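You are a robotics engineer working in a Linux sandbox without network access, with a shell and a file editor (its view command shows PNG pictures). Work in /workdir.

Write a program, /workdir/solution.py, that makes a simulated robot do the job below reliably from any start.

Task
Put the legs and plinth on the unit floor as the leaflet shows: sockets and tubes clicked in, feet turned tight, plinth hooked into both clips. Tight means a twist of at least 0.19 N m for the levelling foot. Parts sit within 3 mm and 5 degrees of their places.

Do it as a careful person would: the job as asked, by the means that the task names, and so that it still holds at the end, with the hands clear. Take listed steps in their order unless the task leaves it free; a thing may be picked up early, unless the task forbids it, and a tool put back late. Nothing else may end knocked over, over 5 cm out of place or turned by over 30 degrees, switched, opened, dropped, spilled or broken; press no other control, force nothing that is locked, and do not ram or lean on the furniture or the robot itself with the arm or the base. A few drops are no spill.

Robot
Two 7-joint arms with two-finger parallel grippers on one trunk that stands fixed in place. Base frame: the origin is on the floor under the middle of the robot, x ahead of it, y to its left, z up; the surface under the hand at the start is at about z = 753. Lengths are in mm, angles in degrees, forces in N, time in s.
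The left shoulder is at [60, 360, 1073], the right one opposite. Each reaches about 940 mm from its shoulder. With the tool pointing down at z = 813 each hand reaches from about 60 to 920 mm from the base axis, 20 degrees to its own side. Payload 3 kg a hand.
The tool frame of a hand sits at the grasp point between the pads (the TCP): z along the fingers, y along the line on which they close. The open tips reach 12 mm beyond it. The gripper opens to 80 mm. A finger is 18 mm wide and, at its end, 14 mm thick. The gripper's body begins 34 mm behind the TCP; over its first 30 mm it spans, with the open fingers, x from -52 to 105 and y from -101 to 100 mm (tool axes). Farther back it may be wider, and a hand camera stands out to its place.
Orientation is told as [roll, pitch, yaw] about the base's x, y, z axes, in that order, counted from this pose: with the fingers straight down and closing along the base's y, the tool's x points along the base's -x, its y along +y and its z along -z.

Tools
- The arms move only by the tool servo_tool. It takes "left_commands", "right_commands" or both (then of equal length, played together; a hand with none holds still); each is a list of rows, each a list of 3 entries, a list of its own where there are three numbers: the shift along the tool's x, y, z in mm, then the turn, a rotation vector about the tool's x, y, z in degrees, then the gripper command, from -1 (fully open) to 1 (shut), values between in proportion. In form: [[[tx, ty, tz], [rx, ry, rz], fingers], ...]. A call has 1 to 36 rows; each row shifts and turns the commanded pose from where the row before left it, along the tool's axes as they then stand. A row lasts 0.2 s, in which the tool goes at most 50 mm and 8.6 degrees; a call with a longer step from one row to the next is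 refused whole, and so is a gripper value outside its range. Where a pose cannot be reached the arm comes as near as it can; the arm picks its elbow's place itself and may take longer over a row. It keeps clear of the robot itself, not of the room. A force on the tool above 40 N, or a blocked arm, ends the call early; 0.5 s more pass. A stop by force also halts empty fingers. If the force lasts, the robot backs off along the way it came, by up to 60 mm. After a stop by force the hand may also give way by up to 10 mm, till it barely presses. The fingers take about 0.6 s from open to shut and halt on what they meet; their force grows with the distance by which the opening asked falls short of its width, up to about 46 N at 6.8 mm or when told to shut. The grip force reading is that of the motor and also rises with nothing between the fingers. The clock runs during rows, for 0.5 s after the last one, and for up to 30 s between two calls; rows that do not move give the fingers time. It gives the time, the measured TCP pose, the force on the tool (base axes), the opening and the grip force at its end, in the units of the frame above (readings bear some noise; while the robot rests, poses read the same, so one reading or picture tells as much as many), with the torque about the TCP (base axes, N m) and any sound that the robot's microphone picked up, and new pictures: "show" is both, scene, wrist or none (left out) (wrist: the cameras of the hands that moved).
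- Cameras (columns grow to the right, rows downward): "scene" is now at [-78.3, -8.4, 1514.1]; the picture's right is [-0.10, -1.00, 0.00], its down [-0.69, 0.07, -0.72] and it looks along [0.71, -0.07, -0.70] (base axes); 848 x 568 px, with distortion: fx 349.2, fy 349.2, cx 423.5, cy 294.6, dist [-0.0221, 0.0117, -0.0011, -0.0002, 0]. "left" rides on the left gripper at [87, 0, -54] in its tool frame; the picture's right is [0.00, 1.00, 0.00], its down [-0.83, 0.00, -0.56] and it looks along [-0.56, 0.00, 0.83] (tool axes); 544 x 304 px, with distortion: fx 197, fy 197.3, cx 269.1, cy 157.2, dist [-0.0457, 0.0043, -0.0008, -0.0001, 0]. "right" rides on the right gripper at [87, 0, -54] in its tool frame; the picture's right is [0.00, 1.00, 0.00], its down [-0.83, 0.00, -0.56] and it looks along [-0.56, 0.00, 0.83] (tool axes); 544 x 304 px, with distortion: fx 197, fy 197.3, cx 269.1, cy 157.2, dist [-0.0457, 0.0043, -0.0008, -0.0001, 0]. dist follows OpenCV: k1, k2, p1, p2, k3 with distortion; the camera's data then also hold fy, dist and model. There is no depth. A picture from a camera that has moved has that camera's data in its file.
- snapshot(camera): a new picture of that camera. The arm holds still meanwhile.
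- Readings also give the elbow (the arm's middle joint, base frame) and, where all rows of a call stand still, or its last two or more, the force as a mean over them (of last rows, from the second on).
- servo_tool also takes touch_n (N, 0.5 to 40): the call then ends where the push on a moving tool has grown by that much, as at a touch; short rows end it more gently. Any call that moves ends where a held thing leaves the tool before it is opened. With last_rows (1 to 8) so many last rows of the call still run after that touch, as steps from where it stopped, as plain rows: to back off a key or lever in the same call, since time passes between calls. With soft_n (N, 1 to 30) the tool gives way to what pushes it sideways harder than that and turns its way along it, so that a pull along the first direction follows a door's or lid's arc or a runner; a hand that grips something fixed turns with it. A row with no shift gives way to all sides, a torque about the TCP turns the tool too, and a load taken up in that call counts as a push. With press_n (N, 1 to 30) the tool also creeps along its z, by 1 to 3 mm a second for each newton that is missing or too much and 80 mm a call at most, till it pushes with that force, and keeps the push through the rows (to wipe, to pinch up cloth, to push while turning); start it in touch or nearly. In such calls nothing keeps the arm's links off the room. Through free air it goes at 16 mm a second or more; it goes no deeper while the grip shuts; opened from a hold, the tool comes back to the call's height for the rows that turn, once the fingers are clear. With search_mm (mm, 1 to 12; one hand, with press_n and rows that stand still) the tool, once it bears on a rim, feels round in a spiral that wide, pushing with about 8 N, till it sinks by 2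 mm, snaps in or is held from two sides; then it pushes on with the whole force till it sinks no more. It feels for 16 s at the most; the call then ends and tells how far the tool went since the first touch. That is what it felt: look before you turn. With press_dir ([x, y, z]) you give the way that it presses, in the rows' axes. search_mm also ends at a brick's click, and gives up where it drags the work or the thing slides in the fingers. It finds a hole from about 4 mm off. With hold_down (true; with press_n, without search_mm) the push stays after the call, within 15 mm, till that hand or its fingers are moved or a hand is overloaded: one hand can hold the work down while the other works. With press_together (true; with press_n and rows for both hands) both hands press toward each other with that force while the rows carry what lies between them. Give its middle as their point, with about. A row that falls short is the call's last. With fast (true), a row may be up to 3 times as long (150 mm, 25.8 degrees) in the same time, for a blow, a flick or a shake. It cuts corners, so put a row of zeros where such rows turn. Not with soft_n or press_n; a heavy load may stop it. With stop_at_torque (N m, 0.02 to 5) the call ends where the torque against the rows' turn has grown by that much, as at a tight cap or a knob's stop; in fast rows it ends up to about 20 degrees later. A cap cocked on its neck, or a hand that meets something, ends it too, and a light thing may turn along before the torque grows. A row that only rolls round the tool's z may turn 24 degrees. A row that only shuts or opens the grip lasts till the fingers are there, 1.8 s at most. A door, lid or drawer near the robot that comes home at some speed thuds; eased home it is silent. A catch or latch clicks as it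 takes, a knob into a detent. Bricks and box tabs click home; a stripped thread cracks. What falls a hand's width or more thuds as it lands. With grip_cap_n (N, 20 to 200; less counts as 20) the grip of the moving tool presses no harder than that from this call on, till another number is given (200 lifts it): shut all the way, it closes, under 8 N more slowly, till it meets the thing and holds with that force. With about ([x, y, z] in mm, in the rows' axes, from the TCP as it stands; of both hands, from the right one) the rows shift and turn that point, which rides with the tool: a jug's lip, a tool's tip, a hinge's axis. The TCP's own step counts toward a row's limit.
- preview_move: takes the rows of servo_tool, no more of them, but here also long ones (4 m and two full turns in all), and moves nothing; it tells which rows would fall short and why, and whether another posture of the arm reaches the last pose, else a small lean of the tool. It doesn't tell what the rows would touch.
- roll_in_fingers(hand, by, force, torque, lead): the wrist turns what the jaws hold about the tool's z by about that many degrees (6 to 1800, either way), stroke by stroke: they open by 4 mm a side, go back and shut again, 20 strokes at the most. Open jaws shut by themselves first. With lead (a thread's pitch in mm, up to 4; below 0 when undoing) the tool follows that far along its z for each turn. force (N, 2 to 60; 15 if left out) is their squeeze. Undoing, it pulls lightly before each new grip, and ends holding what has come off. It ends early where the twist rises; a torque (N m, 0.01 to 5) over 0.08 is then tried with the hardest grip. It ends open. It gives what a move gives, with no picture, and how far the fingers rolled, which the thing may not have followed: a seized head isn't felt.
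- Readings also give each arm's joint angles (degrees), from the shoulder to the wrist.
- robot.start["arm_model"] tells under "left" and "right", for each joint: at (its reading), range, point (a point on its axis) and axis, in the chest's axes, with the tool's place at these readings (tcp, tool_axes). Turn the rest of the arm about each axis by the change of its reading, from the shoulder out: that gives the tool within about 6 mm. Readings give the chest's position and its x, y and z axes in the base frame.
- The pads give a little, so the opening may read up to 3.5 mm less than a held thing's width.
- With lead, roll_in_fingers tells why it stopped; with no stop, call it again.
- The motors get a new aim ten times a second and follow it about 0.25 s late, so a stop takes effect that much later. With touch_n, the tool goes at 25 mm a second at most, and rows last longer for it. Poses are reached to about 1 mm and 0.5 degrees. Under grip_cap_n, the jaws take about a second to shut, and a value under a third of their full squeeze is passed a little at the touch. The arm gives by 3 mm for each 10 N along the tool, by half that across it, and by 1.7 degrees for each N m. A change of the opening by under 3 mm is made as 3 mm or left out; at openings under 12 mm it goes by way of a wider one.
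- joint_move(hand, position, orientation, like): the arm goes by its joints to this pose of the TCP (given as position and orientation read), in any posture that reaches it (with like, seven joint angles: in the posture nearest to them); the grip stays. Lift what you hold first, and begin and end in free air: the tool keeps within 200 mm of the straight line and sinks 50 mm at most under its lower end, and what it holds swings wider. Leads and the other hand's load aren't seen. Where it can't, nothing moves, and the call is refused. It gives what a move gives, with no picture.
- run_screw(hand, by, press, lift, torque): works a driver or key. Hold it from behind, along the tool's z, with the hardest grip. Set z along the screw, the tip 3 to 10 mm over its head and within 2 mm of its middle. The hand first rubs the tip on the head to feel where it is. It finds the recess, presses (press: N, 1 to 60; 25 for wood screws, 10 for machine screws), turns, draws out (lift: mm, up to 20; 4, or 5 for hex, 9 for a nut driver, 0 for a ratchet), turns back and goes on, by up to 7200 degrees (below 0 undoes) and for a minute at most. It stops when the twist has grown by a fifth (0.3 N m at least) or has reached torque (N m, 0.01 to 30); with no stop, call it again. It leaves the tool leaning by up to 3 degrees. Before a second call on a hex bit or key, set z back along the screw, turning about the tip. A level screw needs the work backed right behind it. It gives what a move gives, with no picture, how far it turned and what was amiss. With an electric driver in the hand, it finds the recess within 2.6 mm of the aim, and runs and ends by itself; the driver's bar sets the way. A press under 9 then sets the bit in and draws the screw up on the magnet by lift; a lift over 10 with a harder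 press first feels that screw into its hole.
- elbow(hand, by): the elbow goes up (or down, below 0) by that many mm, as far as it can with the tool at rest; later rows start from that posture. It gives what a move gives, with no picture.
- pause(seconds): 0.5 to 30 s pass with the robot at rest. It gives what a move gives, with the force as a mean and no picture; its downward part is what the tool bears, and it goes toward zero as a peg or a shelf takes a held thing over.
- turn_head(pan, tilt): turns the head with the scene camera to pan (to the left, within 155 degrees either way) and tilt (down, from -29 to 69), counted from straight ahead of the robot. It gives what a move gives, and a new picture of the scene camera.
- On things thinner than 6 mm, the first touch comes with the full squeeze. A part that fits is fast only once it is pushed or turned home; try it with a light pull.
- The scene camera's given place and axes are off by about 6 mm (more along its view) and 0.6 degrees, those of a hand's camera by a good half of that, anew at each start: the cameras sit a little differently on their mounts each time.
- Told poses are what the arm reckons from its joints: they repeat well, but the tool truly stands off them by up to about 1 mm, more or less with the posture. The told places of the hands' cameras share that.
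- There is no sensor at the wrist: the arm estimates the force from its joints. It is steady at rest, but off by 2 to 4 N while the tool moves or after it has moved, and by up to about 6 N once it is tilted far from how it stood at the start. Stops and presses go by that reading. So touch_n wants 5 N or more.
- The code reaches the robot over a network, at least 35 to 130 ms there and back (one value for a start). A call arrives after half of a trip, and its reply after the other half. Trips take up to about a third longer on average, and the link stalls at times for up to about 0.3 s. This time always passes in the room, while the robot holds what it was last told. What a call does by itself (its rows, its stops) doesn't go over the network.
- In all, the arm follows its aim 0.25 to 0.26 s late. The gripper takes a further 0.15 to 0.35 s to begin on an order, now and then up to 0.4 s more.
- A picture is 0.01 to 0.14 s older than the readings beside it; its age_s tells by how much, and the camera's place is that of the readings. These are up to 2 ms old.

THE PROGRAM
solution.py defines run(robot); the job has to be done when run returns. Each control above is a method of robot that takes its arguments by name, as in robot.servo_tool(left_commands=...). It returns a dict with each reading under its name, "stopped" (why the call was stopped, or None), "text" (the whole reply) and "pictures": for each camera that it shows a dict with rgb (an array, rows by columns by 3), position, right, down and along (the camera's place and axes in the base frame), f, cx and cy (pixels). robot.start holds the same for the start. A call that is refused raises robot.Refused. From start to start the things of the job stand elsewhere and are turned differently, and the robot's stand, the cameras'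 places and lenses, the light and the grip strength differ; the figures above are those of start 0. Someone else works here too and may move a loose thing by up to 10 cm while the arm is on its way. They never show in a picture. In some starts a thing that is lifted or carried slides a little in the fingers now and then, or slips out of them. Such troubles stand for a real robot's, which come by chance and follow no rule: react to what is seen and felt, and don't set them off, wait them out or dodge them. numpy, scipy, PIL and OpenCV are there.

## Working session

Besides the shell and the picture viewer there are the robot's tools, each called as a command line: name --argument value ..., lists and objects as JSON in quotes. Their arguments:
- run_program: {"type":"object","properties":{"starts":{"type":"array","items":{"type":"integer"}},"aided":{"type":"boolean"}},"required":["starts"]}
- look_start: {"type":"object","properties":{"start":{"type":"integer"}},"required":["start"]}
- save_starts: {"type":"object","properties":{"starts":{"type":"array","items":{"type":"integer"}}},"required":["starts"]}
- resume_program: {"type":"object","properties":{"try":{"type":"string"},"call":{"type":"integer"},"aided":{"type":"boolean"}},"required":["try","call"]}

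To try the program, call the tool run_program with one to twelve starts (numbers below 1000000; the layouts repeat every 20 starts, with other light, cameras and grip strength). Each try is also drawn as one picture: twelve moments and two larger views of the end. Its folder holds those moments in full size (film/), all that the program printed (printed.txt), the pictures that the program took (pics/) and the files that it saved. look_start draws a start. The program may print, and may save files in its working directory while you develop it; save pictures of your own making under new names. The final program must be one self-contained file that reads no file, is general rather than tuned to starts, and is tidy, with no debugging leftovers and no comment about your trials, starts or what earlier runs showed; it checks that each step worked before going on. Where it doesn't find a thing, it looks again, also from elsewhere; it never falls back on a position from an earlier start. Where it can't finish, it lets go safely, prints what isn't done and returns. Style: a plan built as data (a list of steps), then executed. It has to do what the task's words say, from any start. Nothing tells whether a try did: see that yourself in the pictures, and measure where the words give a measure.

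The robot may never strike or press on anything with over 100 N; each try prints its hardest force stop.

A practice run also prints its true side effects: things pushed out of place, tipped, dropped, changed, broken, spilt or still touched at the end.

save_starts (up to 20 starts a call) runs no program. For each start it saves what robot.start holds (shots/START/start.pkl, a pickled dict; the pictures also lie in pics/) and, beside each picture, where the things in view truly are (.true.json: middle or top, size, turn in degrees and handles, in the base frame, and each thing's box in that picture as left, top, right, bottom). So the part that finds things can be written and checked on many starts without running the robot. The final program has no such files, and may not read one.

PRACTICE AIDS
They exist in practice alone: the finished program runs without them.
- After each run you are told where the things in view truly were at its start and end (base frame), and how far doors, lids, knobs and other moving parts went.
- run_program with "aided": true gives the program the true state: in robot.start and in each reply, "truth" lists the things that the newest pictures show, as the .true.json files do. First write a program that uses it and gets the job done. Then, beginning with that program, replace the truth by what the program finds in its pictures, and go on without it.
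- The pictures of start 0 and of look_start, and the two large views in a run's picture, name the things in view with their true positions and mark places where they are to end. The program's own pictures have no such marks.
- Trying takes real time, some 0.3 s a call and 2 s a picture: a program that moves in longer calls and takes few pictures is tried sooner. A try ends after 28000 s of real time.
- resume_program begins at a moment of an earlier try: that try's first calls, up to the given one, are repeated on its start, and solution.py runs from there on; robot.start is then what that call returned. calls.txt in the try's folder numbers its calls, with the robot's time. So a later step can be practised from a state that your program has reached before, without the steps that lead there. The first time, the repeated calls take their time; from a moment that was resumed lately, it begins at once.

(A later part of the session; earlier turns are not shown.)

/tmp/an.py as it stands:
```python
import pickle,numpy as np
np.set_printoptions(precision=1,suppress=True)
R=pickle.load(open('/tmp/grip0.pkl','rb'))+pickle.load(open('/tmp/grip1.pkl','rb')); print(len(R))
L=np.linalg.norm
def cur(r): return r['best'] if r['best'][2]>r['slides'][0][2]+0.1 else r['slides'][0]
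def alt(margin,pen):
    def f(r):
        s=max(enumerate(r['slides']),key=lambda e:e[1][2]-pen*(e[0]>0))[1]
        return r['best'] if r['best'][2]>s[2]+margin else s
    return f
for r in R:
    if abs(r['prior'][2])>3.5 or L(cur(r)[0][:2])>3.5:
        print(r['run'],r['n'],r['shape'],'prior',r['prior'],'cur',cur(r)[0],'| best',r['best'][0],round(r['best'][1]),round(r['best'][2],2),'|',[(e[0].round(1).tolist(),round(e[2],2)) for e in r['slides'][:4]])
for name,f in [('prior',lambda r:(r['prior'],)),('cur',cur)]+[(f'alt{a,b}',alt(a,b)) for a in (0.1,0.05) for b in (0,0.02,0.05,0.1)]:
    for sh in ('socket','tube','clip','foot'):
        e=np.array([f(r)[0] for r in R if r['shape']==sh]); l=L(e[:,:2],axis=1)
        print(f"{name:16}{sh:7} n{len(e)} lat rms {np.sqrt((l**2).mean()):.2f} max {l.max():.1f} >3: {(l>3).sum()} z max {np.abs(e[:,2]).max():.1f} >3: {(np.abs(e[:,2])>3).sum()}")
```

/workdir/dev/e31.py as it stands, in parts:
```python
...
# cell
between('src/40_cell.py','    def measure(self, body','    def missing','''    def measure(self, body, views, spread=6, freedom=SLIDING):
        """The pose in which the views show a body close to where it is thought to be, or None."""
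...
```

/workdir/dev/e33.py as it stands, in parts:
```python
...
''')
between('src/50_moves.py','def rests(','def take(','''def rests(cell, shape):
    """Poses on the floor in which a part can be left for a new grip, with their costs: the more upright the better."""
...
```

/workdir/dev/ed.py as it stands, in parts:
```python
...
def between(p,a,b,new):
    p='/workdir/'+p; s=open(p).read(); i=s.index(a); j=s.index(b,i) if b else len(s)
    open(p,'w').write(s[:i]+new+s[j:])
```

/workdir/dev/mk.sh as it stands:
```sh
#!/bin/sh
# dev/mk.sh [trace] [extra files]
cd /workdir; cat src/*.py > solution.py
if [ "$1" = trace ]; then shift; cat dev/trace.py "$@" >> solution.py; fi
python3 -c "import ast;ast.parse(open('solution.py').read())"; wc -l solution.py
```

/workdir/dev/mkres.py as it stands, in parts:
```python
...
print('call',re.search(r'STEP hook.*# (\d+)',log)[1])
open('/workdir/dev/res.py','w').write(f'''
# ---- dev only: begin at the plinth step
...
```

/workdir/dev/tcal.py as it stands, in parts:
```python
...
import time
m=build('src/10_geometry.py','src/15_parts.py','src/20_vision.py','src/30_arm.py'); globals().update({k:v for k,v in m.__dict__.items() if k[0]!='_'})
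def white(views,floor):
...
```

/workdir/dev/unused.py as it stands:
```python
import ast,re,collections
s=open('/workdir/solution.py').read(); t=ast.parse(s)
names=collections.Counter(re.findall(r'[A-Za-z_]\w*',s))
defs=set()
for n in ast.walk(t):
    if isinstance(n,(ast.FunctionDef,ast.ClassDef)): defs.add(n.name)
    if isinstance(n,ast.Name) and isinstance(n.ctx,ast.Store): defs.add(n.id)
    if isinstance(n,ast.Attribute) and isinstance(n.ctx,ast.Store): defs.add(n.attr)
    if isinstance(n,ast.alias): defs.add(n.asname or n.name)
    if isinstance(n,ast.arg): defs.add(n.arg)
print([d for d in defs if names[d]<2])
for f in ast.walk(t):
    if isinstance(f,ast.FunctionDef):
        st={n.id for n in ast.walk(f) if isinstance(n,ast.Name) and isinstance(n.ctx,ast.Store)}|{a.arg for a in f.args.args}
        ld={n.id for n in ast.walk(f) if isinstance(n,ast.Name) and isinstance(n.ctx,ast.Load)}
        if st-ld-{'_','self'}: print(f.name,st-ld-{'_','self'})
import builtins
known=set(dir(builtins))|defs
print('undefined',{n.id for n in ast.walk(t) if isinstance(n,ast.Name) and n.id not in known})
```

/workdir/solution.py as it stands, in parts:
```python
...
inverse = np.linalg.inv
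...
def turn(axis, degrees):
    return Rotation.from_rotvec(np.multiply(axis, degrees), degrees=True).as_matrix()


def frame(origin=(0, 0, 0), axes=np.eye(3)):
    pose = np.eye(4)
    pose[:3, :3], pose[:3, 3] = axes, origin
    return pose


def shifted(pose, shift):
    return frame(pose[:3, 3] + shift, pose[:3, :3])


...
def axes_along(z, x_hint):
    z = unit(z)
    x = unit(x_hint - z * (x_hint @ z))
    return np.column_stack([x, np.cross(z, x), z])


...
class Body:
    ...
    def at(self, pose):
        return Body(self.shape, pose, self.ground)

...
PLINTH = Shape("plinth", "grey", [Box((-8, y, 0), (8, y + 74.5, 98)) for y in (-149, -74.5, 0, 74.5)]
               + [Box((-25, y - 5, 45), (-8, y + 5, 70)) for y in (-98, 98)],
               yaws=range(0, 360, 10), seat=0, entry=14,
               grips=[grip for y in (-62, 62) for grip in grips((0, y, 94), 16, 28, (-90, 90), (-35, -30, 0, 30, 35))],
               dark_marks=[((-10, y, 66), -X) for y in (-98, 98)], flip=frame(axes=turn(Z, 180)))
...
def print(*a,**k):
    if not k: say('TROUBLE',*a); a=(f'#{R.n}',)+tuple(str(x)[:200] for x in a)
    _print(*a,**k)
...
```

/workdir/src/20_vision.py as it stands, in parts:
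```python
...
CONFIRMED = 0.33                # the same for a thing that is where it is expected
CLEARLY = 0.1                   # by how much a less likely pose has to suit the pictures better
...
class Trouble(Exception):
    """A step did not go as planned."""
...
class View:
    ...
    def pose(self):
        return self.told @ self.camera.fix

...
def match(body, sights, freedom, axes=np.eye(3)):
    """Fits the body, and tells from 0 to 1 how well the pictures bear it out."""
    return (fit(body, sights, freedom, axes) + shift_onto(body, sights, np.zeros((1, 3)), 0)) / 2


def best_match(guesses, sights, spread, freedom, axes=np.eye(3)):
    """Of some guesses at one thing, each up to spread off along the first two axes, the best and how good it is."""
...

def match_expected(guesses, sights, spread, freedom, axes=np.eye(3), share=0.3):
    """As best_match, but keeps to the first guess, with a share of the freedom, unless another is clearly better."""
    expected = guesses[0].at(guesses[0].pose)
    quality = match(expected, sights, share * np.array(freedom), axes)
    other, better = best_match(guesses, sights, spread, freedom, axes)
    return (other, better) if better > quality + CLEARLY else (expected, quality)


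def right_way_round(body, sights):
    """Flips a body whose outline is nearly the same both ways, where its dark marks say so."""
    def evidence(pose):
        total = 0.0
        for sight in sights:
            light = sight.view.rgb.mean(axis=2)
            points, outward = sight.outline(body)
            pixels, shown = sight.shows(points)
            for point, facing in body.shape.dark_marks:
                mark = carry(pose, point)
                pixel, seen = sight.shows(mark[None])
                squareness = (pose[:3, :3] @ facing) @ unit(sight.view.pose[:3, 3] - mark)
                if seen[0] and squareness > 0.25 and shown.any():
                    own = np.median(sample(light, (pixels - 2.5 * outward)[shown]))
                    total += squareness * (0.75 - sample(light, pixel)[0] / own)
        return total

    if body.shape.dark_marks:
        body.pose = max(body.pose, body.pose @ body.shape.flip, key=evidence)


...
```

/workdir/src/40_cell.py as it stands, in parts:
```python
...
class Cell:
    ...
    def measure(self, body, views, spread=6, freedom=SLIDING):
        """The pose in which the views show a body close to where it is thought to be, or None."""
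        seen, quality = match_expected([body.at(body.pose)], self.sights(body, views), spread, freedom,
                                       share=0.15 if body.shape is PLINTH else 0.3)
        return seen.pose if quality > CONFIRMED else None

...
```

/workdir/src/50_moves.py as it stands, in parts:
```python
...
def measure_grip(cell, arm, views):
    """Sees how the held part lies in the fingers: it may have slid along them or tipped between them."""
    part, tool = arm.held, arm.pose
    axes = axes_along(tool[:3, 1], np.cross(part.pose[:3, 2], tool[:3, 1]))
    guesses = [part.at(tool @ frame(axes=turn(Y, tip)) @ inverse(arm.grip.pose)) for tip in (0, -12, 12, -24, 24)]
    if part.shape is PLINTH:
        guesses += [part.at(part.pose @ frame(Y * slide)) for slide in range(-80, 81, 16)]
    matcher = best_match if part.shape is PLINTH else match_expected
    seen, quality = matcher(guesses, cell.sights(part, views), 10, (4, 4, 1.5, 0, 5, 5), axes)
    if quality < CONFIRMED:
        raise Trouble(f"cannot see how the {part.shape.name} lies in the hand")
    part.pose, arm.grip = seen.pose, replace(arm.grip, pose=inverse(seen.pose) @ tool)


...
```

```bash
cd /workdir && cat >> /tmp/an.py <<'E'
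print()
def two(r):
    s=r['slides'][2] if r['slides'][2][2]>r['slides'][0][2]+0.05 else r['slides'][0]
    return r['best'] if r['best'][2]>s[2]+0.1 else s
for sh in ('socket','tube','clip','foot'):
    e=np.array([two(r)[0] for r in R if r['shape']==sh]); l=L(e[:,:2],axis=1)
    print(f"{sh:7} n{len(e)} lat rms {np.sqrt((l**2).mean()):.2f} max {l.max():.1f} >3: {(l>3).sum()} z max {np.abs(e[:,2]).max():.1f} >3: {(np.abs(e[:,2])>3).sum()}")
E
python3 /tmp/an.py | tail -4
python3 - <<'E'
import sys; sys.path.insert(0,'/workdir/dev'); from ed import *
between('src/20_vision.py','def match_expected(','def right_way_round(','''def match_expected(likely, guesses, sights, spread, freedom, axes=np.eye(3), share=0.3):
    """As best_match, but keeps to the likely poses, with a share of the freedom, unless a guess is clearly better."""
    scores = [match(body, sights, share * np.array(freedom), axes) for body in likely]
    rank = np.argmax(scores - CLEARLY / 2 * np.arange(len(likely)))
    other, better = best_match(guesses, sights, spread, freedom, axes)
    return (other, better) if better > scores[rank] + CLEARLY else (likely[rank], scores[rank])


''')
sub('src/40_cell.py',("""        seen, quality = match_expected([body.at(body.pose)], self.sights(body, views), spread, freedom,
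                                       share=0.15 if body.shape is PLINTH else 0.3)""",
"""        seen, quality = match_expected([body.at(body.pose)], [body.at(body.pose)], self.sights(body, views),
                                       spread, freedom, share=0.15 if body.shape is PLINTH else 0.3)"""))
between('src/50_moves.py','    part, tool = arm.held, arm.pose\n','    if quality < CONFIRMED:\n        raise Trouble(f"cannot see how','''    part, tool = arm.held, arm.pose
    sights, freedom = cell.sights(part, views), (4, 4, 1.5, 0, 5, 5)
    axes = axes_along(tool[:3, 1], np.cross(part.pose[:3, 2], tool[:3, 1]))
    guesses = [part.at(tool @ frame(axes=turn(Y, tip)) @ inverse(arm.grip.pose)) for tip in (0, -12, 12, -24, 24)]
    if part.shape is PLINTH:
        guesses += [part.at(part.pose @ frame(Y * slide)) for slide in range(-80, 81, 16)]
        seen, quality = best_match(guesses, sights, 10, freedom, axes)
    else:
        likely = [part.at(shifted(part.pose, -Z * sag)) for sag in (0, 6)]
        seen, quality = match_expected(likely, guesses, sights, 10, freedom, axes)
''')
E
sed -n '/^def measure_grip/,/^def release/p' src/50_moves.py; dev/mk.sh; python3 dev/unused.py; awk 'length>120' solution.py
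```

```text
socket  n126 lat rms 1.76 max 3.7 >3: 7 z max 2.9 >3: 0
tube    n116 lat rms 1.65 max 3.0 >3: 0 z max 2.0 >3: 0
clip    n54 lat rms 1.65 max 3.2 >3: 1 z max 2.2 >3: 0
foot    n103 lat rms 1.49 max 4.7 >3: 2 z max 2.8 >3: 0
def measure_grip(cell, arm, views):
    """Sees how the held part lies in the fingers: it may have slid along them or tipped between them."""
    part, tool = arm.held, arm.pose
    sights, freedom = cell.sights(part, views), (4, 4, 1.5, 0, 5, 5)
    axes = axes_along(tool[:3, 1], np.cross(part.pose[:3, 2], tool[:3, 1]))
    guesses = [part.at(tool @ frame(axes=turn(Y, tip)) @ inverse(arm.grip.pose)) for tip in (0, -12, 12, -24, 24)]
    if part.shape is PLINTH:
        guesses += [part.at(part.pose @ frame(Y * slide)) for slide in range(-80, 81, 16)]
        seen, quality = best_match(guesses, sights, 10, freedom, axes)
    else:
        likely = [part.at(shifted(part.pose, -Z * sag)) for sag in (0, 6)]
        seen, quality = match_expected(likely, guesses, sights, 10, freedom, axes)
    if quality < CONFIRMED:
        raise Trouble(f"cannot see how the {part.shape.name} lies in the hand")
    part.pose, arm.grip = seen.pose, replace(arm.grip, pose=inverse(seen.pose) @ tool)


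def release(arm):
1675 solution.py
['run']
undefined {'trouble'}
```

```bash
cd /workdir && dev/mk.sh && cp solution.py dev/final_041.py && rm -rf /tmp/src_041 && cp -r src /tmp/src_041 && grep -n "open(\|pickle\|truth\|import " solution.py; df -h /workdir | tail -1
```

```text
1675 solution.py
7:import itertools
8:from dataclasses import dataclass, field, replace
9:from functools import cached_property
11:import cv2
12:import numpy as np
13:from scipy.ndimage import gaussian_filter, map_coordinates, maximum_filter
14:from scipy.optimize import least_squares
15:from scipy.spatial.transform import Rotation
/dev/vda        252G  6.5G   75G   8% /
```

run_program --starts '[1000,1001,1002,1003,1004,1005]'

```text
start 1000: the program ran to its end; ended at 1471 s after 865 calls; force stops 0; side effects: none; picture: runs/041_start1000/film.png
truly, at the start (base frame, mm): plinth clip middle [699.0, -390.0, 766.0], turned -103.0 degrees; plinth clip middle [797.0, -378.0, 766.0], turned -102.0 degrees; plinth board middle [725.0, -451.0, 807.0], turned -180.0 degrees; leg socket middle [600.0, 202.0, 765.0], turned -90.0 degrees; leg tube middle [600.0, -300.0, 785.0], turned -90.0 degrees; levelling foot middle [600.0, 292.0, 769.0], turned -90.0 degrees; leg socket middle [685.0, 202.0, 765.0], turned -90.0 degrees; leg tube middle [685.0, -300.0, 785.0], turned -90.0 degrees; levelling foot middle [685.0, 292.0, 769.0], turned -90.0 degrees; leg socket middle [770.0, 202.0, 765.0], turned -90.0 degrees; leg tube middle [770.0, -300.0, 785.0], turned -90.0 degrees; levelling foot middle [770.0, 292.0, 769.0], turned -90.0 degrees; leg socket middle [855.0, 202.0, 765.0], turned -90.0 degrees; leg tube middle [855.0, -300.0, 785.0], turned -90.0 degrees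; levelling foot middle [855.0, 292.0, 769.0], turned -90.0 degrees
truly, at the end (base frame, mm): plinth clip middle [805.0, -158.0, 809.0], turned -89.0 degrees; plinth clip middle [805.0, 38.0, 808.0], turned -90.0 degrees; plinth board middle [842.0, -60.0, 807.0], turned -90.0 degrees; leg socket middle [792.0, -158.0, 765.0], turned -134.0 degrees; leg tube middle [792.0, -159.0, 802.0], turned -89.0 degrees; levelling foot middle [791.0, -159.0, 835.0], turned -144.0 degrees; leg socket middle [620.0, -158.0, 765.0], turned 144.0 degrees; leg tube middle [620.0, 38.0, 801.0], turned 131.0 degrees; levelling foot middle [619.0, -158.0, 835.0], turned -134.0 degrees; leg socket middle [620.0, 38.0, 765.0], turned -117.0 degrees; leg tube middle [620.0, -158.0, 801.0], turned -77.0 degrees; levelling foot middle [620.0, 38.0, 835.0], turned -127.0 degrees; leg socket middle [792.0, 38.0, 765.0], turned -130.0 degrees; leg tube middle [792.0, 38.0, 801.0], turned -94.0 degrees; levelling foot middle [793.0, 38.0, 835.0], turned -141.0 degrees
Trying to click in the back right socket: the socket slipped out of the left hand.
Trying to click in the back right tube: the tube slipped out of the right hand.
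Done: sockets and tubes clicked in, feet tight, plinth hooked into both clips.

start 1001: the program ran to its end; ended at 1236 s after 768 calls; force stops 0; side effects: none; picture: runs/041_start1001/film.png
truly, at the start (base frame, mm): plinth clip middle [629.0, -373.0, 766.0], turned -119.0 degrees; plinth clip middle [736.0, -373.0, 766.0], turned -84.0 degrees; plinth board middle [725.0, -451.0, 807.0], turned -180.0 degrees; leg socket middle [600.0, 202.0, 765.0], turned -90.0 degrees; leg tube middle [600.0, -300.0, 785.0], turned -90.0 degrees; levelling foot middle [600.0, 292.0, 769.0], turned -90.0 degrees; leg socket middle [685.0, 202.0, 765.0], turned -90.0 degrees; leg tube middle [685.0, -300.0, 785.0], turned -90.0 degrees; levelling foot middle [685.0, 292.0, 769.0], turned -90.0 degrees; leg socket middle [770.0, 202.0, 765.0], turned -90.0 degrees; leg tube middle [770.0, -300.0, 785.0], turned -90.0 degrees; levelling foot middle [770.0, 292.0, 769.0], turned -90.0 degrees; leg socket middle [855.0, 202.0, 765.0], turned -90.0 degrees; leg tube middle [855.0, -300.0, 785.0], turned -90.0 degrees; levelling foot middle [855.0, 292.0, 769.0], turned -90.0 degrees
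truly, at the end (base frame, mm): plinth clip middle [806.0, 37.0, 809.0], turned -91.0 degrees; plinth clip middle [806.0, -158.0, 808.0], turned -92.0 degrees; plinth board middle [843.0, -61.0, 807.0], turned -90.0 degrees; leg socket middle [792.0, -158.0, 765.0], turned -124.0 degrees; leg tube middle [792.0, -158.0, 801.0], turned -81.0 degrees; levelling foot middle [792.0, -158.0, 835.0], turned -137.0 degrees; leg socket middle [620.0, -158.0, 765.0], turned -125.0 degrees; leg tube middle [620.0, -158.0, 801.0], turned -94.0 degrees; levelling foot middle [620.0, -158.0, 835.0], turned -135.0 degrees; leg socket middle [620.0, 38.0, 765.0], turned -123.0 degrees; leg tube middle [620.0, 38.0, 802.0], turned -70.0 degrees; levelling foot middle [621.0, 38.0, 835.0], turned -125.0 degrees; leg socket middle [792.0, 38.0, 766.0], turned -136.0 degrees; leg tube middle [792.0, 37.0, 802.0], turned -92.0 degrees; levelling foot middle [792.0, 37.0, 836.0], turned -137.0 degrees
Done: sockets and tubes clicked in, feet tight, plinth hooked into both clips.

start 1002: the program ran to its end; ended at 1307 s after 814 calls; force stops 0; side effects: none; picture: runs/041_start1002/film.png
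truly, at the start (base frame, mm): plinth clip middle [649.0, -372.0, 766.0], turned -87.0 degrees; plinth clip middle [784.0, -380.0, 766.0], turned -89.0 degrees; plinth board middle [725.0, -451.0, 807.0], turned -180.0 degrees; leg socket middle [600.0, 202.0, 765.0], turned -90.0 degrees; leg tube middle [600.0, -300.0, 785.0], turned -90.0 degrees; levelling foot middle [600.0, 292.0, 769.0], turned -90.0 degrees; leg socket middle [685.0, 202.0, 765.0], turned -90.0 degrees; leg tube middle [685.0, -300.0, 785.0], turned -90.0 degrees; levelling foot middle [685.0, 292.0, 769.0], turned -90.0 degrees; leg socket middle [770.0, 202.0, 765.0], turned -90.0 degrees; leg tube middle [770.0, -300.0, 785.0], turned -90.0 degrees; levelling foot middle [770.0, 292.0, 769.0], turned -90.0 degrees; leg socket middle [855.0, 202.0, 765.0], turned -90.0 degrees; leg tube middle [855.0, -300.0, 785.0], turned -90.0 degrees; levelling foot middle [855.0, 292.0, 769.0], turned -90.0 degrees
truly, at the end (base frame, mm): plinth clip middle [805.0, 38.0, 809.0], turned -90.0 degrees; plinth clip middle [805.0, -158.0, 808.0], turned -90.0 degrees; plinth board middle [842.0, -60.0, 807.0], turned -90.0 degrees; leg socket middle [792.0, -158.0, 765.0], turned -148.0 degrees; leg tube middle [792.0, -158.0, 801.0], turned -101.0 degrees; levelling foot middle [792.0, -158.0, 835.0], turned -149.0 degrees; leg socket middle [620.0, -158.0, 765.0], turned -130.0 degrees; leg tube middle [620.0, -158.0, 801.0], turned -90.0 degrees; levelling foot middle [620.0, -159.0, 835.0], turned -144.0 degrees; leg socket middle [620.0, 38.0, 765.0], turned -112.0 degrees; leg tube middle [620.0, 37.0, 802.0], turned -70.0 degrees; levelling foot middle [619.0, 37.0, 835.0], turned -129.0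 degrees; leg socket middle [792.0, 38.0, 766.0], turned -126.0 degrees; leg tube middle [792.0, 38.0, 802.0], turned -93.0 degrees; levelling foot middle [792.0, 38.0, 836.0], turned -129.0 degrees
Done: sockets and tubes clicked in, feet tight, plinth hooked into both clips.

start 1003: the program ran to its end; ended at 1436 s after 848 calls; force stops 0; side effects: none; picture: runs/041_start1003/film.png
truly, at the start (base frame, mm): plinth clip middle [618.0, -391.0, 766.0], turned -75.0 degrees; plinth clip middle [747.0, -364.0, 766.0], turned -78.0 degrees; plinth board middle [725.0, -451.0, 807.0], turned -180.0 degrees; leg socket middle [600.0, 202.0, 765.0], turned -90.0 degrees; leg tube middle [600.0, -300.0, 785.0], turned -90.0 degrees; levelling foot middle [600.0, 292.0, 769.0], turned -90.0 degrees; leg socket middle [685.0, 202.0, 765.0], turned -90.0 degrees; leg tube middle [685.0, -300.0, 785.0], turned -90.0 degrees; levelling foot middle [685.0, 292.0, 769.0], turned -90.0 degrees; leg socket middle [770.0, 202.0, 765.0], turned -90.0 degrees; leg tube middle [770.0, -300.0, 785.0], turned -90.0 degrees; levelling foot middle [770.0, 292.0, 769.0], turned -90.0 degrees; leg socket middle [855.0, 202.0, 765.0], turned -90.0 degrees; leg tube middle [855.0, -300.0, 785.0], turned -90.0 degrees; levelling foot middle [855.0, 292.0, 769.0], turned -90.0 degrees
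truly, at the end (base frame, mm): plinth clip middle [805.0, -159.0, 808.0], turned -90.0 degrees; plinth clip middle [806.0, 37.0, 809.0], turned -90.0 degrees; plinth board middle [843.0, -60.0, 807.0], turned -90.0 degrees; leg socket middle [792.0, -158.0, 765.0], turned -142.0 degrees; leg tube middle [792.0, -158.0, 801.0], turned -93.0 degrees; levelling foot middle [792.0, -158.0, 835.0], turned -151.0 degrees; leg socket middle [620.0, -158.0, 765.0], turned -132.0 degrees; leg tube middle [620.0, -158.0, 801.0], turned -92.0 degrees; levelling foot middle [619.0, -158.0, 835.0], turned -133.0 degrees; leg socket middle [620.0, 38.0, 766.0], turned -110.0 degrees; leg tube middle [620.0, 38.0, 802.0], turned -69.0 degrees; levelling foot middle [620.0, 37.0, 836.0], turned -113.0 degrees; leg socket middle [792.0, 38.0, 766.0], turned -145.0 degrees; leg tube middle [792.0, 37.0, 802.0], turned -101.0 degrees; levelling foot middle [793.0, 37.0, 836.0], turned -151.0 degrees
Trying to click in the back left socket: the socket slipped out of the left hand.
Done: sockets and tubes clicked in, feet tight, plinth hooked into both clips.

start 1004: the program ran to its end; ended at 1276 s after 755 calls; force stops 0; side effects: none; picture: runs/041_start1004/film.png
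truly, at the start (base frame, mm): plinth clip middle [628.0, -374.0, 766.0], turned -121.0 degrees; plinth clip middle [813.0, -381.0, 766.0], turned -104.0 degrees; plinth board middle [725.0, -451.0, 807.0], turned -180.0 degrees; leg socket middle [600.0, 202.0, 765.0], turned -90.0 degrees; leg tube middle [600.0, -300.0, 785.0], turned -90.0 degrees; levelling foot middle [600.0, 292.0, 769.0], turned -90.0 degrees; leg socket middle [685.0, 202.0, 765.0], turned -90.0 degrees; leg tube middle [685.0, -300.0, 785.0], turned -90.0 degrees; levelling foot middle [685.0, 292.0, 769.0], turned -90.0 degrees; leg socket middle [770.0, 202.0, 765.0], turned -90.0 degrees; leg tube middle [770.0, -300.0, 785.0], turned -90.0 degrees; levelling foot middle [770.0, 292.0, 769.0], turned -90.0 degrees; leg socket middle [855.0, 202.0, 765.0], turned -90.0 degrees; leg tube middle [855.0, -300.0, 785.0], turned -90.0 degrees; levelling foot middle [855.0, 292.0, 769.0], turned -90.0 degrees
truly, at the end (base frame, mm): plinth clip middle [805.0, 37.0, 809.0], turned -90.0 degrees; plinth clip middle [805.0, -159.0, 808.0], turned -90.0 degrees; plinth board middle [843.0, -61.0, 807.0], turned -90.0 degrees; leg socket middle [792.0, -158.0, 765.0], turned -139.0 degrees; leg tube middle [792.0, -158.0, 801.0], turned -95.0 degrees; levelling foot middle [792.0, -158.0, 835.0], turned -138.0 degrees; leg socket middle [620.0, -158.0, 765.0], turned -143.0 degrees; leg tube middle [620.0, -158.0, 801.0], turned -99.0 degrees; levelling foot middle [620.0, -159.0, 835.0], turned -144.0 degrees; leg socket middle [620.0, 38.0, 766.0], turned -121.0 degrees; leg tube middle [620.0, 37.0, 802.0], turned -68.0 degrees; levelling foot middle [620.0, 37.0, 836.0], turned -117.0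 degrees; leg socket middle [792.0, 38.0, 765.0], turned -131.0 degrees; leg tube middle [792.0, 37.0, 802.0], turned -95.0 degrees; levelling foot middle [791.0, 37.0, 835.0], turned -140.0 degrees
Done: sockets and tubes clicked in, feet tight, plinth hooked into both clips.

start 1005: the program ran to its end; ended at 1307 s after 787 calls; force stops 0; side effects: none; picture: runs/041_start1005/film.png
truly, at the start (base frame, mm): plinth clip middle [643.0, -395.0, 766.0], turned -90.0 degrees; plinth clip middle [765.0, -395.0, 766.0], turned -83.0 degrees; plinth board middle [725.0, -451.0, 807.0], turned -180.0 degrees; leg socket middle [600.0, 202.0, 765.0], turned -90.0 degrees; leg tube middle [600.0, -300.0, 785.0], turned -90.0 degrees; levelling foot middle [600.0, 292.0, 769.0], turned -90.0 degrees; leg socket middle [685.0, 202.0, 765.0], turned -90.0 degrees; leg tube middle [685.0, -300.0, 785.0], turned -90.0 degrees; levelling foot middle [685.0, 292.0, 769.0], turned -90.0 degrees; leg socket middle [770.0, 202.0, 765.0], turned -90.0 degrees; leg tube middle [770.0, -300.0, 785.0], turned -90.0 degrees; levelling foot middle [770.0, 292.0, 769.0], turned -90.0 degrees; leg socket middle [855.0, 202.0, 765.0], turned -90.0 degrees; leg tube middle [855.0, -300.0, 785.0], turned -90.0 degrees; levelling foot middle [855.0, 292.0, 769.0], turned -90.0 degrees
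truly, at the end (base frame, mm): plinth clip middle [805.0, -158.0, 808.0], turned -91.0 degrees; plinth clip middle [805.0, 37.0, 809.0], turned -90.0 degrees; plinth board middle [843.0, -61.0, 807.0], turned -90.0 degrees; leg socket middle [792.0, -158.0, 765.0], turned -140.0 degrees; leg tube middle [792.0, -158.0, 801.0], turned -101.0 degrees; levelling foot middle [792.0, -158.0, 835.0], turned -137.0 degrees; leg socket middle [620.0, -158.0, 765.0], turned -121.0 degrees; leg tube middle [620.0, -158.0, 801.0], turned -76.0 degrees; levelling foot middle [620.0, -158.0, 835.0], turned -138.0 degrees; leg socket middle [620.0, 38.0, 766.0], turned -130.0 degrees; leg tube middle [619.0, 37.0, 802.0], turned -96.0 degrees; levelling foot middle [619.0, 36.0, 836.0], turned -141.0 degrees; leg socket middle [792.0, 38.0, 765.0], turned -126.0 degrees; leg tube middle [792.0, 38.0, 802.0], turned -90.0 degrees; levelling foot middle [791.0, 37.0, 835.0], turned -139.0 degrees
Done: sockets and tubes clicked in, feet tight, plinth hooked into both clips.
```

```bash
cd /workdir && cmp solution.py dev/final_041.py && echo same && ls runs/041_start1000 && tail -3 runs/041_start1000/calls.txt | cut -c1-200 && grep -c "" runs/041_start100*/printed.txt
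```

```text
same
calls.txt
film
film.png
pics
printed.txt
solution.py
863 1461.1 s servo_tool
864 1461.2 s snapshot
865 1470.5 s servo_tool
runs/041_start1000/printed.txt:3
runs/041_start1001/printed.txt:1
runs/041_start1002/printed.txt:1
runs/041_start1003/printed.txt:2
runs/041_start1004/printed.txt:1
runs/041_start1005/printed.txt:1
```

View /workdir/runs/041_start1000/film.png

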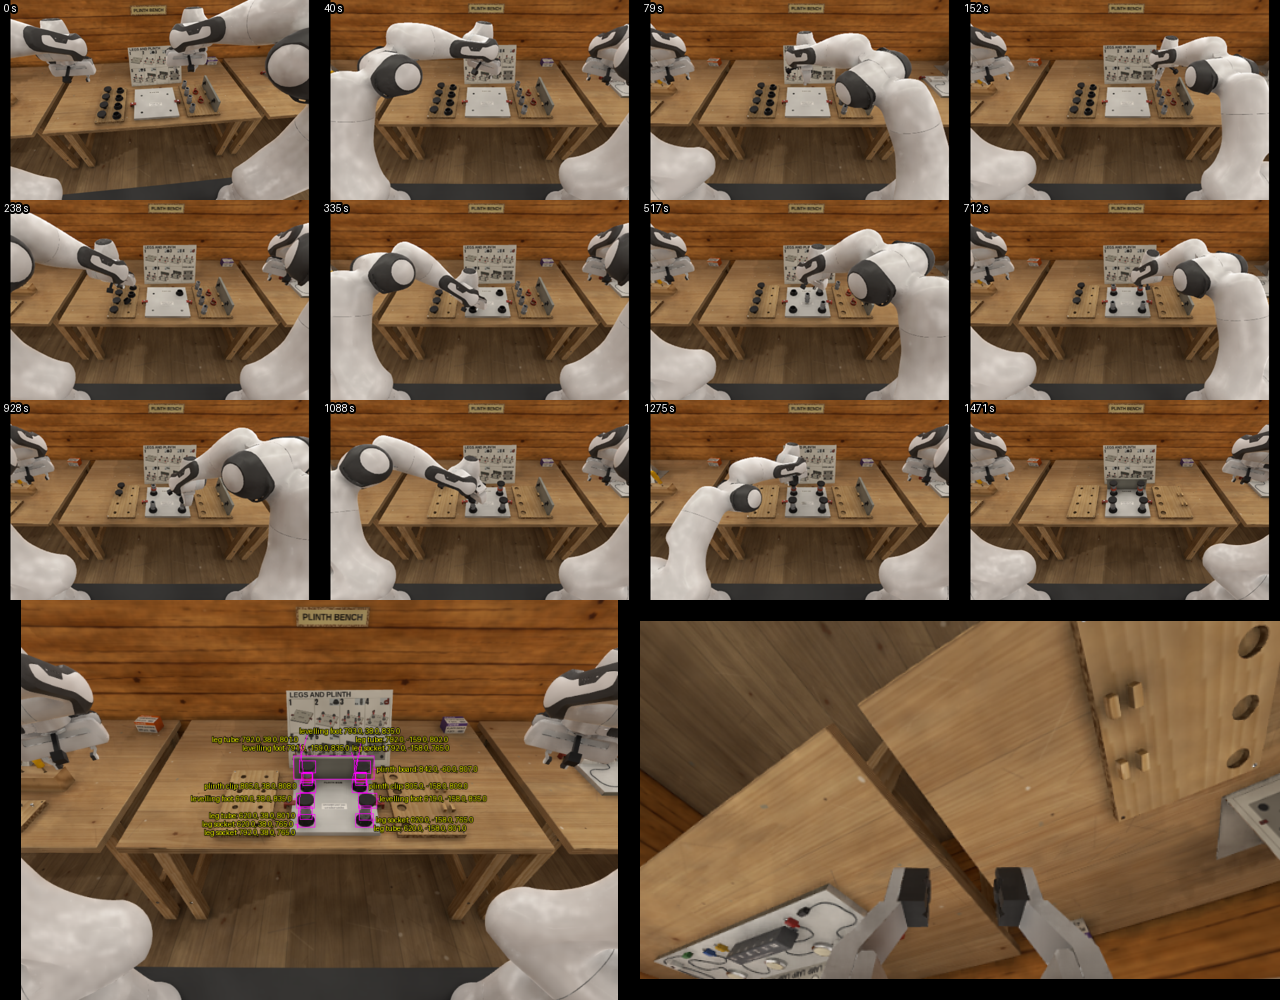

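```bash
cd /workdir && cmp solution.py dev/final_041.py && echo same && wc -l solution.py
```

```text
same
1675 solution.py
```

run_program --starts '[1006,1007,1008,1009,1010,1011,1012]'

```text
start 1006: the program ran to its end; ended at 1410 s after 842 calls; force stops 0; side effects: none; picture: runs/042_start1006/film.png
truly, at the start (base frame, mm): plinth clip middle [691.0, -381.0, 766.0], turned -87.0 degrees; plinth clip middle [781.0, -381.0, 766.0], turned -90.0 degrees; plinth board middle [725.0, -451.0, 807.0], turned -180.0 degrees; leg socket middle [600.0, 202.0, 765.0], turned -90.0 degrees; leg tube middle [600.0, -300.0, 785.0], turned -90.0 degrees; levelling foot middle [600.0, 292.0, 769.0], turned -90.0 degrees; leg socket middle [685.0, 202.0, 765.0], turned -90.0 degrees; leg tube middle [685.0, -300.0, 785.0], turned -90.0 degrees; levelling foot middle [685.0, 292.0, 769.0], turned -90.0 degrees; leg socket middle [770.0, 202.0, 765.0], turned -90.0 degrees; leg tube middle [770.0, -300.0, 785.0], turned -90.0 degrees; levelling foot middle [770.0, 292.0, 769.0], turned -90.0 degrees; leg socket middle [855.0, 202.0, 765.0], turned -90.0 degrees; leg tube middle [855.0, -300.0, 785.0], turned -90.0 degrees; levelling foot middle [855.0, 292.0, 769.0], turned -90.0 degrees
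truly, at the end (base frame, mm): plinth clip middle [805.0, 38.0, 808.0], turned -89.0 degrees; plinth clip middle [805.0, -158.0, 808.0], turned -89.0 degrees; plinth board middle [842.0, -60.0, 807.0], turned -90.0 degrees; leg socket middle [792.0, -158.0, 765.0], turned -141.0 degrees; leg tube middle [792.0, -158.0, 801.0], turned -98.0 degrees; levelling foot middle [792.0, -158.0, 835.0], turned -152.0 degrees; leg socket middle [620.0, -158.0, 765.0], turned -122.0 degrees; leg tube middle [620.0, -158.0, 801.0], turned -87.0 degrees; levelling foot middle [620.0, -158.0, 835.0], turned -142.0 degrees; leg socket middle [620.0, 38.0, 765.0], turned -112.0 degrees; leg tube middle [619.0, 38.0, 802.0], turned -68.0 degrees; levelling foot middle [619.0, 37.0, 835.0], turned -128.0 degrees; leg socket middle [792.0, 38.0, 765.0], turned -131.0 degrees; leg tube middle [792.0, 38.0, 801.0], turned -92.0 degrees; levelling foot middle [791.0, 38.0, 835.0], turned -146.0 degrees
Trying to click in the back right socket: the socket slipped out of the left hand.
Done: sockets and tubes clicked in, feet tight, plinth hooked into both clips.

start 1007: the program ran to its end; ended at 1572 s after 941 calls; force stops 0; side effects: none; picture: runs/042_start1007/film.png
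truly, at the start (base frame, mm): plinth clip middle [682.0, -389.0, 766.0], turned -98.0 degrees; plinth clip middle [804.0, -376.0, 766.0], turned -87.0 degrees; plinth board middle [725.0, -451.0, 807.0], turned -180.0 degrees; leg socket middle [600.0, 202.0, 765.0], turned -90.0 degrees; leg tube middle [600.0, -300.0, 785.0], turned -90.0 degrees; levelling foot middle [600.0, 292.0, 769.0], turned -90.0 degrees; leg socket middle [685.0, 202.0, 765.0], turned -90.0 degrees; leg tube middle [685.0, -300.0, 785.0], turned -90.0 degrees; levelling foot middle [685.0, 292.0, 769.0], turned -90.0 degrees; leg socket middle [770.0, 202.0, 765.0], turned -90.0 degrees; leg tube middle [770.0, -300.0, 785.0], turned -90.0 degrees; levelling foot middle [770.0, 292.0, 769.0], turned -90.0 degrees; leg socket middle [855.0, 202.0, 765.0], turned -90.0 degrees; leg tube middle [855.0, -300.0, 785.0], turned -90.0 degrees; levelling foot middle [855.0, 292.0, 769.0], turned -90.0 degrees
truly, at the end (base frame, mm): plinth clip middle [806.0, 39.0, 808.0], turned -90.0 degrees; plinth clip middle [805.0, -158.0, 808.0], turned -88.0 degrees; plinth board middle [843.0, -59.0, 807.0], turned -90.0 degrees; leg socket middle [792.0, -158.0, 765.0], turned -179.0 degrees; leg tube middle [792.0, -158.0, 801.0], turned -149.0 degrees; levelling foot middle [792.0, -158.0, 835.0], turned 179.0 degrees; leg socket middle [620.0, -158.0, 765.0], turned -138.0 degrees; leg tube middle [620.0, -158.0, 801.0], turned -102.0 degrees; levelling foot middle [620.0, -157.0, 835.0], turned -152.0 degrees; leg socket middle [620.0, 38.0, 765.0], turned -112.0 degrees; leg tube middle [620.0, 38.0, 801.0], turned -98.0 degrees; levelling foot middle [620.0, 39.0, 835.0], turned -124.0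 degrees; leg socket middle [792.0, 38.0, 765.0], turned -126.0 degrees; leg tube middle [792.0, 38.0, 801.0], turned -86.0 degrees; levelling foot middle [792.0, 39.0, 835.0], turned -131.0 degrees
Trying to click in the back left tube: the tube slipped out of the right hand.
Trying to click in the back left tube: the tube slipped out of the right hand.
Trying to click in the back left tube: the tube slipped out of the left hand.
Trying to slip a clip onto the front left tube: the clip is no longer where it was.
Done: sockets and tubes clicked in, feet tight, plinth hooked into both clips.

start 1008: the program ran to its end; ended at 1351 s after 816 calls; force stops 0; side effects: none; picture: runs/042_start1008/film.png
truly, at the start (base frame, mm): plinth clip middle [617.0, -390.0, 766.0], turned -95.0 degrees; plinth clip middle [726.0, -379.0, 766.0], turned -89.0 degrees; plinth board middle [725.0, -451.0, 807.0], turned -180.0 degrees; leg socket middle [600.0, 202.0, 765.0], turned -90.0 degrees; leg tube middle [600.0, -300.0, 785.0], turned -90.0 degrees; levelling foot middle [600.0, 292.0, 769.0], turned -90.0 degrees; leg socket middle [685.0, 202.0, 765.0], turned -90.0 degrees; leg tube middle [685.0, -300.0, 785.0], turned -90.0 degrees; levelling foot middle [685.0, 292.0, 769.0], turned -90.0 degrees; leg socket middle [770.0, 202.0, 765.0], turned -90.0 degrees; leg tube middle [770.0, -300.0, 785.0], turned -90.0 degrees; levelling foot middle [770.0, 292.0, 769.0], turned -90.0 degrees; leg socket middle [855.0, 202.0, 765.0], turned -90.0 degrees; leg tube middle [855.0, -300.0, 785.0], turned -90.0 degrees; levelling foot middle [855.0, 292.0, 769.0], turned -90.0 degrees
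truly, at the end (base frame, mm): plinth clip middle [805.0, -158.0, 808.0], turned -89.0 degrees; plinth clip middle [805.0, 38.0, 808.0], turned -89.0 degrees; plinth board middle [842.0, -59.0, 807.0], turned -90.0 degrees; leg socket middle [792.0, -158.0, 765.0], turned -141.0 degrees; leg tube middle [792.0, -158.0, 801.0], turned -100.0 degrees; levelling foot middle [792.0, -158.0, 835.0], turned -136.0 degrees; leg socket middle [620.0, -158.0, 765.0], turned -122.0 degrees; leg tube middle [620.0, -158.0, 801.0], turned -85.0 degrees; levelling foot middle [620.0, -158.0, 835.0], turned -127.0 degrees; leg socket middle [620.0, 38.0, 765.0], turned -116.0 degrees; leg tube middle [620.0, 38.0, 802.0], turned -74.0 degrees; levelling foot middle [620.0, 37.0, 835.0], turned -124.0 degrees; leg socket middle [792.0, 38.0, 765.0], turned -123.0 degrees; leg tube middle [792.0, 38.0, 801.0], turned -76.0 degrees; levelling foot middle [792.0, 38.0, 835.0], turned -128.0 degrees
Trying to click in the back right tube: the tube slipped out of the right hand.
Done: sockets and tubes clicked in, feet tight, plinth hooked into both clips.

start 1009: the program ran to its end; ended at 1400 s after 796 calls; force stops 0; side effects: none; picture: runs/042_start1009/film.png
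truly, at the start (base frame, mm): plinth clip middle [688.0, -394.0, 766.0], turned -98.0 degrees; plinth clip middle [832.0, -372.0, 766.0], turned -80.0 degrees; plinth board middle [725.0, -451.0, 807.0], turned -180.0 degrees; leg socket middle [600.0, 202.0, 765.0], turned -90.0 degrees; leg tube middle [600.0, -300.0, 785.0], turned -90.0 degrees; levelling foot middle [600.0, 292.0, 769.0], turned -90.0 degrees; leg socket middle [685.0, 202.0, 765.0], turned -90.0 degrees; leg tube middle [685.0, -300.0, 785.0], turned -90.0 degrees; levelling foot middle [685.0, 292.0, 769.0], turned -90.0 degrees; leg socket middle [770.0, 202.0, 765.0], turned -90.0 degrees; leg tube middle [770.0, -300.0, 785.0], turned -90.0 degrees; levelling foot middle [770.0, 292.0, 769.0], turned -90.0 degrees; leg socket middle [855.0, 202.0, 765.0], turned -90.0 degrees; leg tube middle [855.0, -300.0, 785.0], turned -90.0 degrees; levelling foot middle [855.0, 292.0, 769.0], turned -90.0 degrees
truly, at the end (base frame, mm): plinth clip middle [804.0, -158.0, 809.0], turned -90.0 degrees; plinth clip middle [805.0, 38.0, 808.0], turned -91.0 degrees; plinth board middle [841.0, -60.0, 807.0], turned -90.0 degrees; leg socket middle [792.0, -158.0, 765.0], turned -116.0 degrees; leg tube middle [791.0, -158.0, 801.0], turned -110.0 degrees; levelling foot middle [791.0, -158.0, 835.0], turned -141.0 degrees; leg socket middle [620.0, -158.0, 765.0], turned -139.0 degrees; leg tube middle [620.0, -158.0, 802.0], turned -91.0 degrees; levelling foot middle [619.0, -157.0, 835.0], turned -152.0 degrees; leg socket middle [620.0, 38.0, 765.0], turned -129.0 degrees; leg tube middle [620.0, 39.0, 802.0], turned -87.0 degrees; levelling foot middle [620.0, 39.0, 835.0], turned -148.0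 degrees; leg socket middle [792.0, 38.0, 765.0], turned -124.0 degrees; leg tube middle [792.0, 38.0, 801.0], turned -89.0 degrees; levelling foot middle [792.0, 38.0, 835.0], turned -139.0 degrees
Trying to click in the front right socket: the socket slipped out of the right hand.
Done: sockets and tubes clicked in, feet tight, plinth hooked into both clips.

start 1010: the program ran to its end; ended at 1334 s after 783 calls; force stops 0; side effects: none; picture: runs/042_start1010/film.png
truly, at the start (base frame, mm): plinth clip middle [650.0, -379.0, 766.0], turned -98.0 degrees; plinth clip middle [793.0, -395.0, 766.0], turned -93.0 degrees; plinth board middle [725.0, -451.0, 807.0], turned -180.0 degrees; leg socket middle [600.0, 202.0, 765.0], turned -90.0 degrees; leg tube middle [600.0, -300.0, 785.0], turned -90.0 degrees; levelling foot middle [600.0, 292.0, 769.0], turned -90.0 degrees; leg socket middle [685.0, 202.0, 765.0], turned -90.0 degrees; leg tube middle [685.0, -300.0, 785.0], turned -90.0 degrees; levelling foot middle [685.0, 292.0, 769.0], turned -90.0 degrees; leg socket middle [770.0, 202.0, 765.0], turned -90.0 degrees; leg tube middle [770.0, -300.0, 785.0], turned -90.0 degrees; levelling foot middle [770.0, 292.0, 769.0], turned -90.0 degrees; leg socket middle [855.0, 202.0, 765.0], turned -90.0 degrees; leg tube middle [855.0, -300.0, 785.0], turned -90.0 degrees; levelling foot middle [855.0, 292.0, 769.0], turned -90.0 degrees
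truly, at the end (base frame, mm): plinth clip middle [805.0, 38.0, 808.0], turned -90.0 degrees; plinth clip middle [804.0, -158.0, 809.0], turned -90.0 degrees; plinth board middle [842.0, -60.0, 807.0], turned -90.0 degrees; leg socket middle [792.0, -158.0, 765.0], turned -140.0 degrees; leg tube middle [791.0, -158.0, 802.0], turned -95.0 degrees; levelling foot middle [791.0, -158.0, 835.0], turned -141.0 degrees; leg socket middle [620.0, -158.0, 765.0], turned -128.0 degrees; leg tube middle [619.0, -158.0, 801.0], turned -90.0 degrees; levelling foot middle [619.0, -158.0, 835.0], turned -140.0 degrees; leg socket middle [620.0, 38.0, 766.0], turned -131.0 degrees; leg tube middle [619.0, 38.0, 802.0], turned -91.0 degrees; levelling foot middle [619.0, 37.0, 835.0], turned -145.0 degrees; leg socket middle [792.0, 38.0, 765.0], turned -129.0 degrees; leg tube middle [792.0, 38.0, 801.0], turned -91.0 degrees; levelling foot middle [792.0, 38.0, 835.0], turned -143.0 degrees
Done: sockets and tubes clicked in, feet tight, plinth hooked into both clips.

start 1011: the program ran to its end; ended at 1334 s after 799 calls; force stops 0; side effects: none; picture: runs/042_start1011/film.png
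truly, at the start (base frame, mm): plinth clip middle [654.0, -388.0, 766.0], turned -79.0 degrees; plinth clip middle [772.0, -385.0, 766.0], turned -101.0 degrees; plinth board middle [725.0, -451.0, 807.0], turned -180.0 degrees; leg socket middle [600.0, 202.0, 765.0], turned -90.0 degrees; leg tube middle [600.0, -300.0, 785.0], turned -90.0 degrees; levelling foot middle [600.0, 292.0, 769.0], turned -90.0 degrees; leg socket middle [685.0, 202.0, 765.0], turned -90.0 degrees; leg tube middle [685.0, -300.0, 785.0], turned -90.0 degrees; levelling foot middle [685.0, 292.0, 769.0], turned -90.0 degrees; leg socket middle [770.0, 202.0, 765.0], turned -90.0 degrees; leg tube middle [770.0, -300.0, 785.0], turned -90.0 degrees; levelling foot middle [770.0, 292.0, 769.0], turned -90.0 degrees; leg socket middle [855.0, 202.0, 765.0], turned -90.0 degrees; leg tube middle [855.0, -300.0, 785.0], turned -90.0 degrees; levelling foot middle [855.0, 292.0, 769.0], turned -90.0 degrees
truly, at the end (base frame, mm): plinth clip middle [805.0, -158.0, 809.0], turned -89.0 degrees; plinth clip middle [805.0, 38.0, 808.0], turned -90.0 degrees; plinth board middle [842.0, -60.0, 807.0], turned -90.0 degrees; leg socket middle [792.0, -158.0, 765.0], turned -140.0 degrees; leg tube middle [792.0, -158.0, 801.0], turned -99.0 degrees; levelling foot middle [791.0, -158.0, 835.0], turned -139.0 degrees; leg socket middle [620.0, -158.0, 765.0], turned -126.0 degrees; leg tube middle [620.0, -158.0, 801.0], turned -88.0 degrees; levelling foot middle [620.0, -157.0, 835.0], turned -135.0 degrees; leg socket middle [620.0, 38.0, 765.0], turned -112.0 degrees; leg tube middle [620.0, 38.0, 802.0], turned -81.0 degrees; levelling foot middle [621.0, 39.0, 835.0], turned -123.0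 degrees; leg socket middle [792.0, 38.0, 765.0], turned -124.0 degrees; leg tube middle [792.0, 38.0, 801.0], turned -76.0 degrees; levelling foot middle [792.0, 38.0, 835.0], turned -128.0 degrees
Done: sockets and tubes clicked in, feet tight, plinth hooked into both clips.

start 1012: the program ran to its end; ended at 1291 s after 781 calls; force stops 0; side effects: none; picture: runs/042_start1012/film.png
truly, at the start (base frame, mm): plinth clip middle [688.0, -375.0, 766.0], turned -88.0 degrees; plinth clip middle [836.0, -392.0, 766.0], turned -96.0 degrees; plinth board middle [725.0, -451.0, 807.0], turned -180.0 degrees; leg socket middle [600.0, 202.0, 765.0], turned -90.0 degrees; leg tube middle [600.0, -300.0, 785.0], turned -90.0 degrees; levelling foot middle [600.0, 292.0, 769.0], turned -90.0 degrees; leg socket middle [685.0, 202.0, 765.0], turned -90.0 degrees; leg tube middle [685.0, -300.0, 785.0], turned -90.0 degrees; levelling foot middle [685.0, 292.0, 769.0], turned -90.0 degrees; leg socket middle [770.0, 202.0, 765.0], turned -90.0 degrees; leg tube middle [770.0, -300.0, 785.0], turned -90.0 degrees; levelling foot middle [770.0, 292.0, 769.0], turned -90.0 degrees; leg socket middle [855.0, 202.0, 765.0], turned -90.0 degrees; leg tube middle [855.0, -300.0, 785.0], turned -90.0 degrees; levelling foot middle [855.0, 292.0, 769.0], turned -90.0 degrees
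truly, at the end (base frame, mm): plinth clip middle [805.0, 38.0, 809.0], turned -89.0 degrees; plinth clip middle [805.0, -158.0, 808.0], turned -89.0 degrees; plinth board middle [842.0, -60.0, 807.0], turned -90.0 degrees; leg socket middle [792.0, -158.0, 765.0], turned -145.0 degrees; leg tube middle [793.0, -158.0, 802.0], turned -106.0 degrees; levelling foot middle [793.0, -159.0, 835.0], turned -143.0 degrees; leg socket middle [620.0, -158.0, 765.0], turned -125.0 degrees; leg tube middle [620.0, -158.0, 801.0], turned -87.0 degrees; levelling foot middle [620.0, -158.0, 835.0], turned -145.0 degrees; leg socket middle [620.0, 38.0, 766.0], turned -111.0 degrees; leg tube middle [620.0, 37.0, 802.0], turned -65.0 degrees; levelling foot middle [620.0, 37.0, 836.0], turned -117.0 degrees; leg socket middle [792.0, 38.0, 765.0], turned -127.0 degrees; leg tube middle [792.0, 38.0, 802.0], turned -84.0 degrees; levelling foot middle [791.0, 38.0, 835.0], turned -129.0 degrees
Done: sockets and tubes clicked in, feet tight, plinth hooked into both clips.
```

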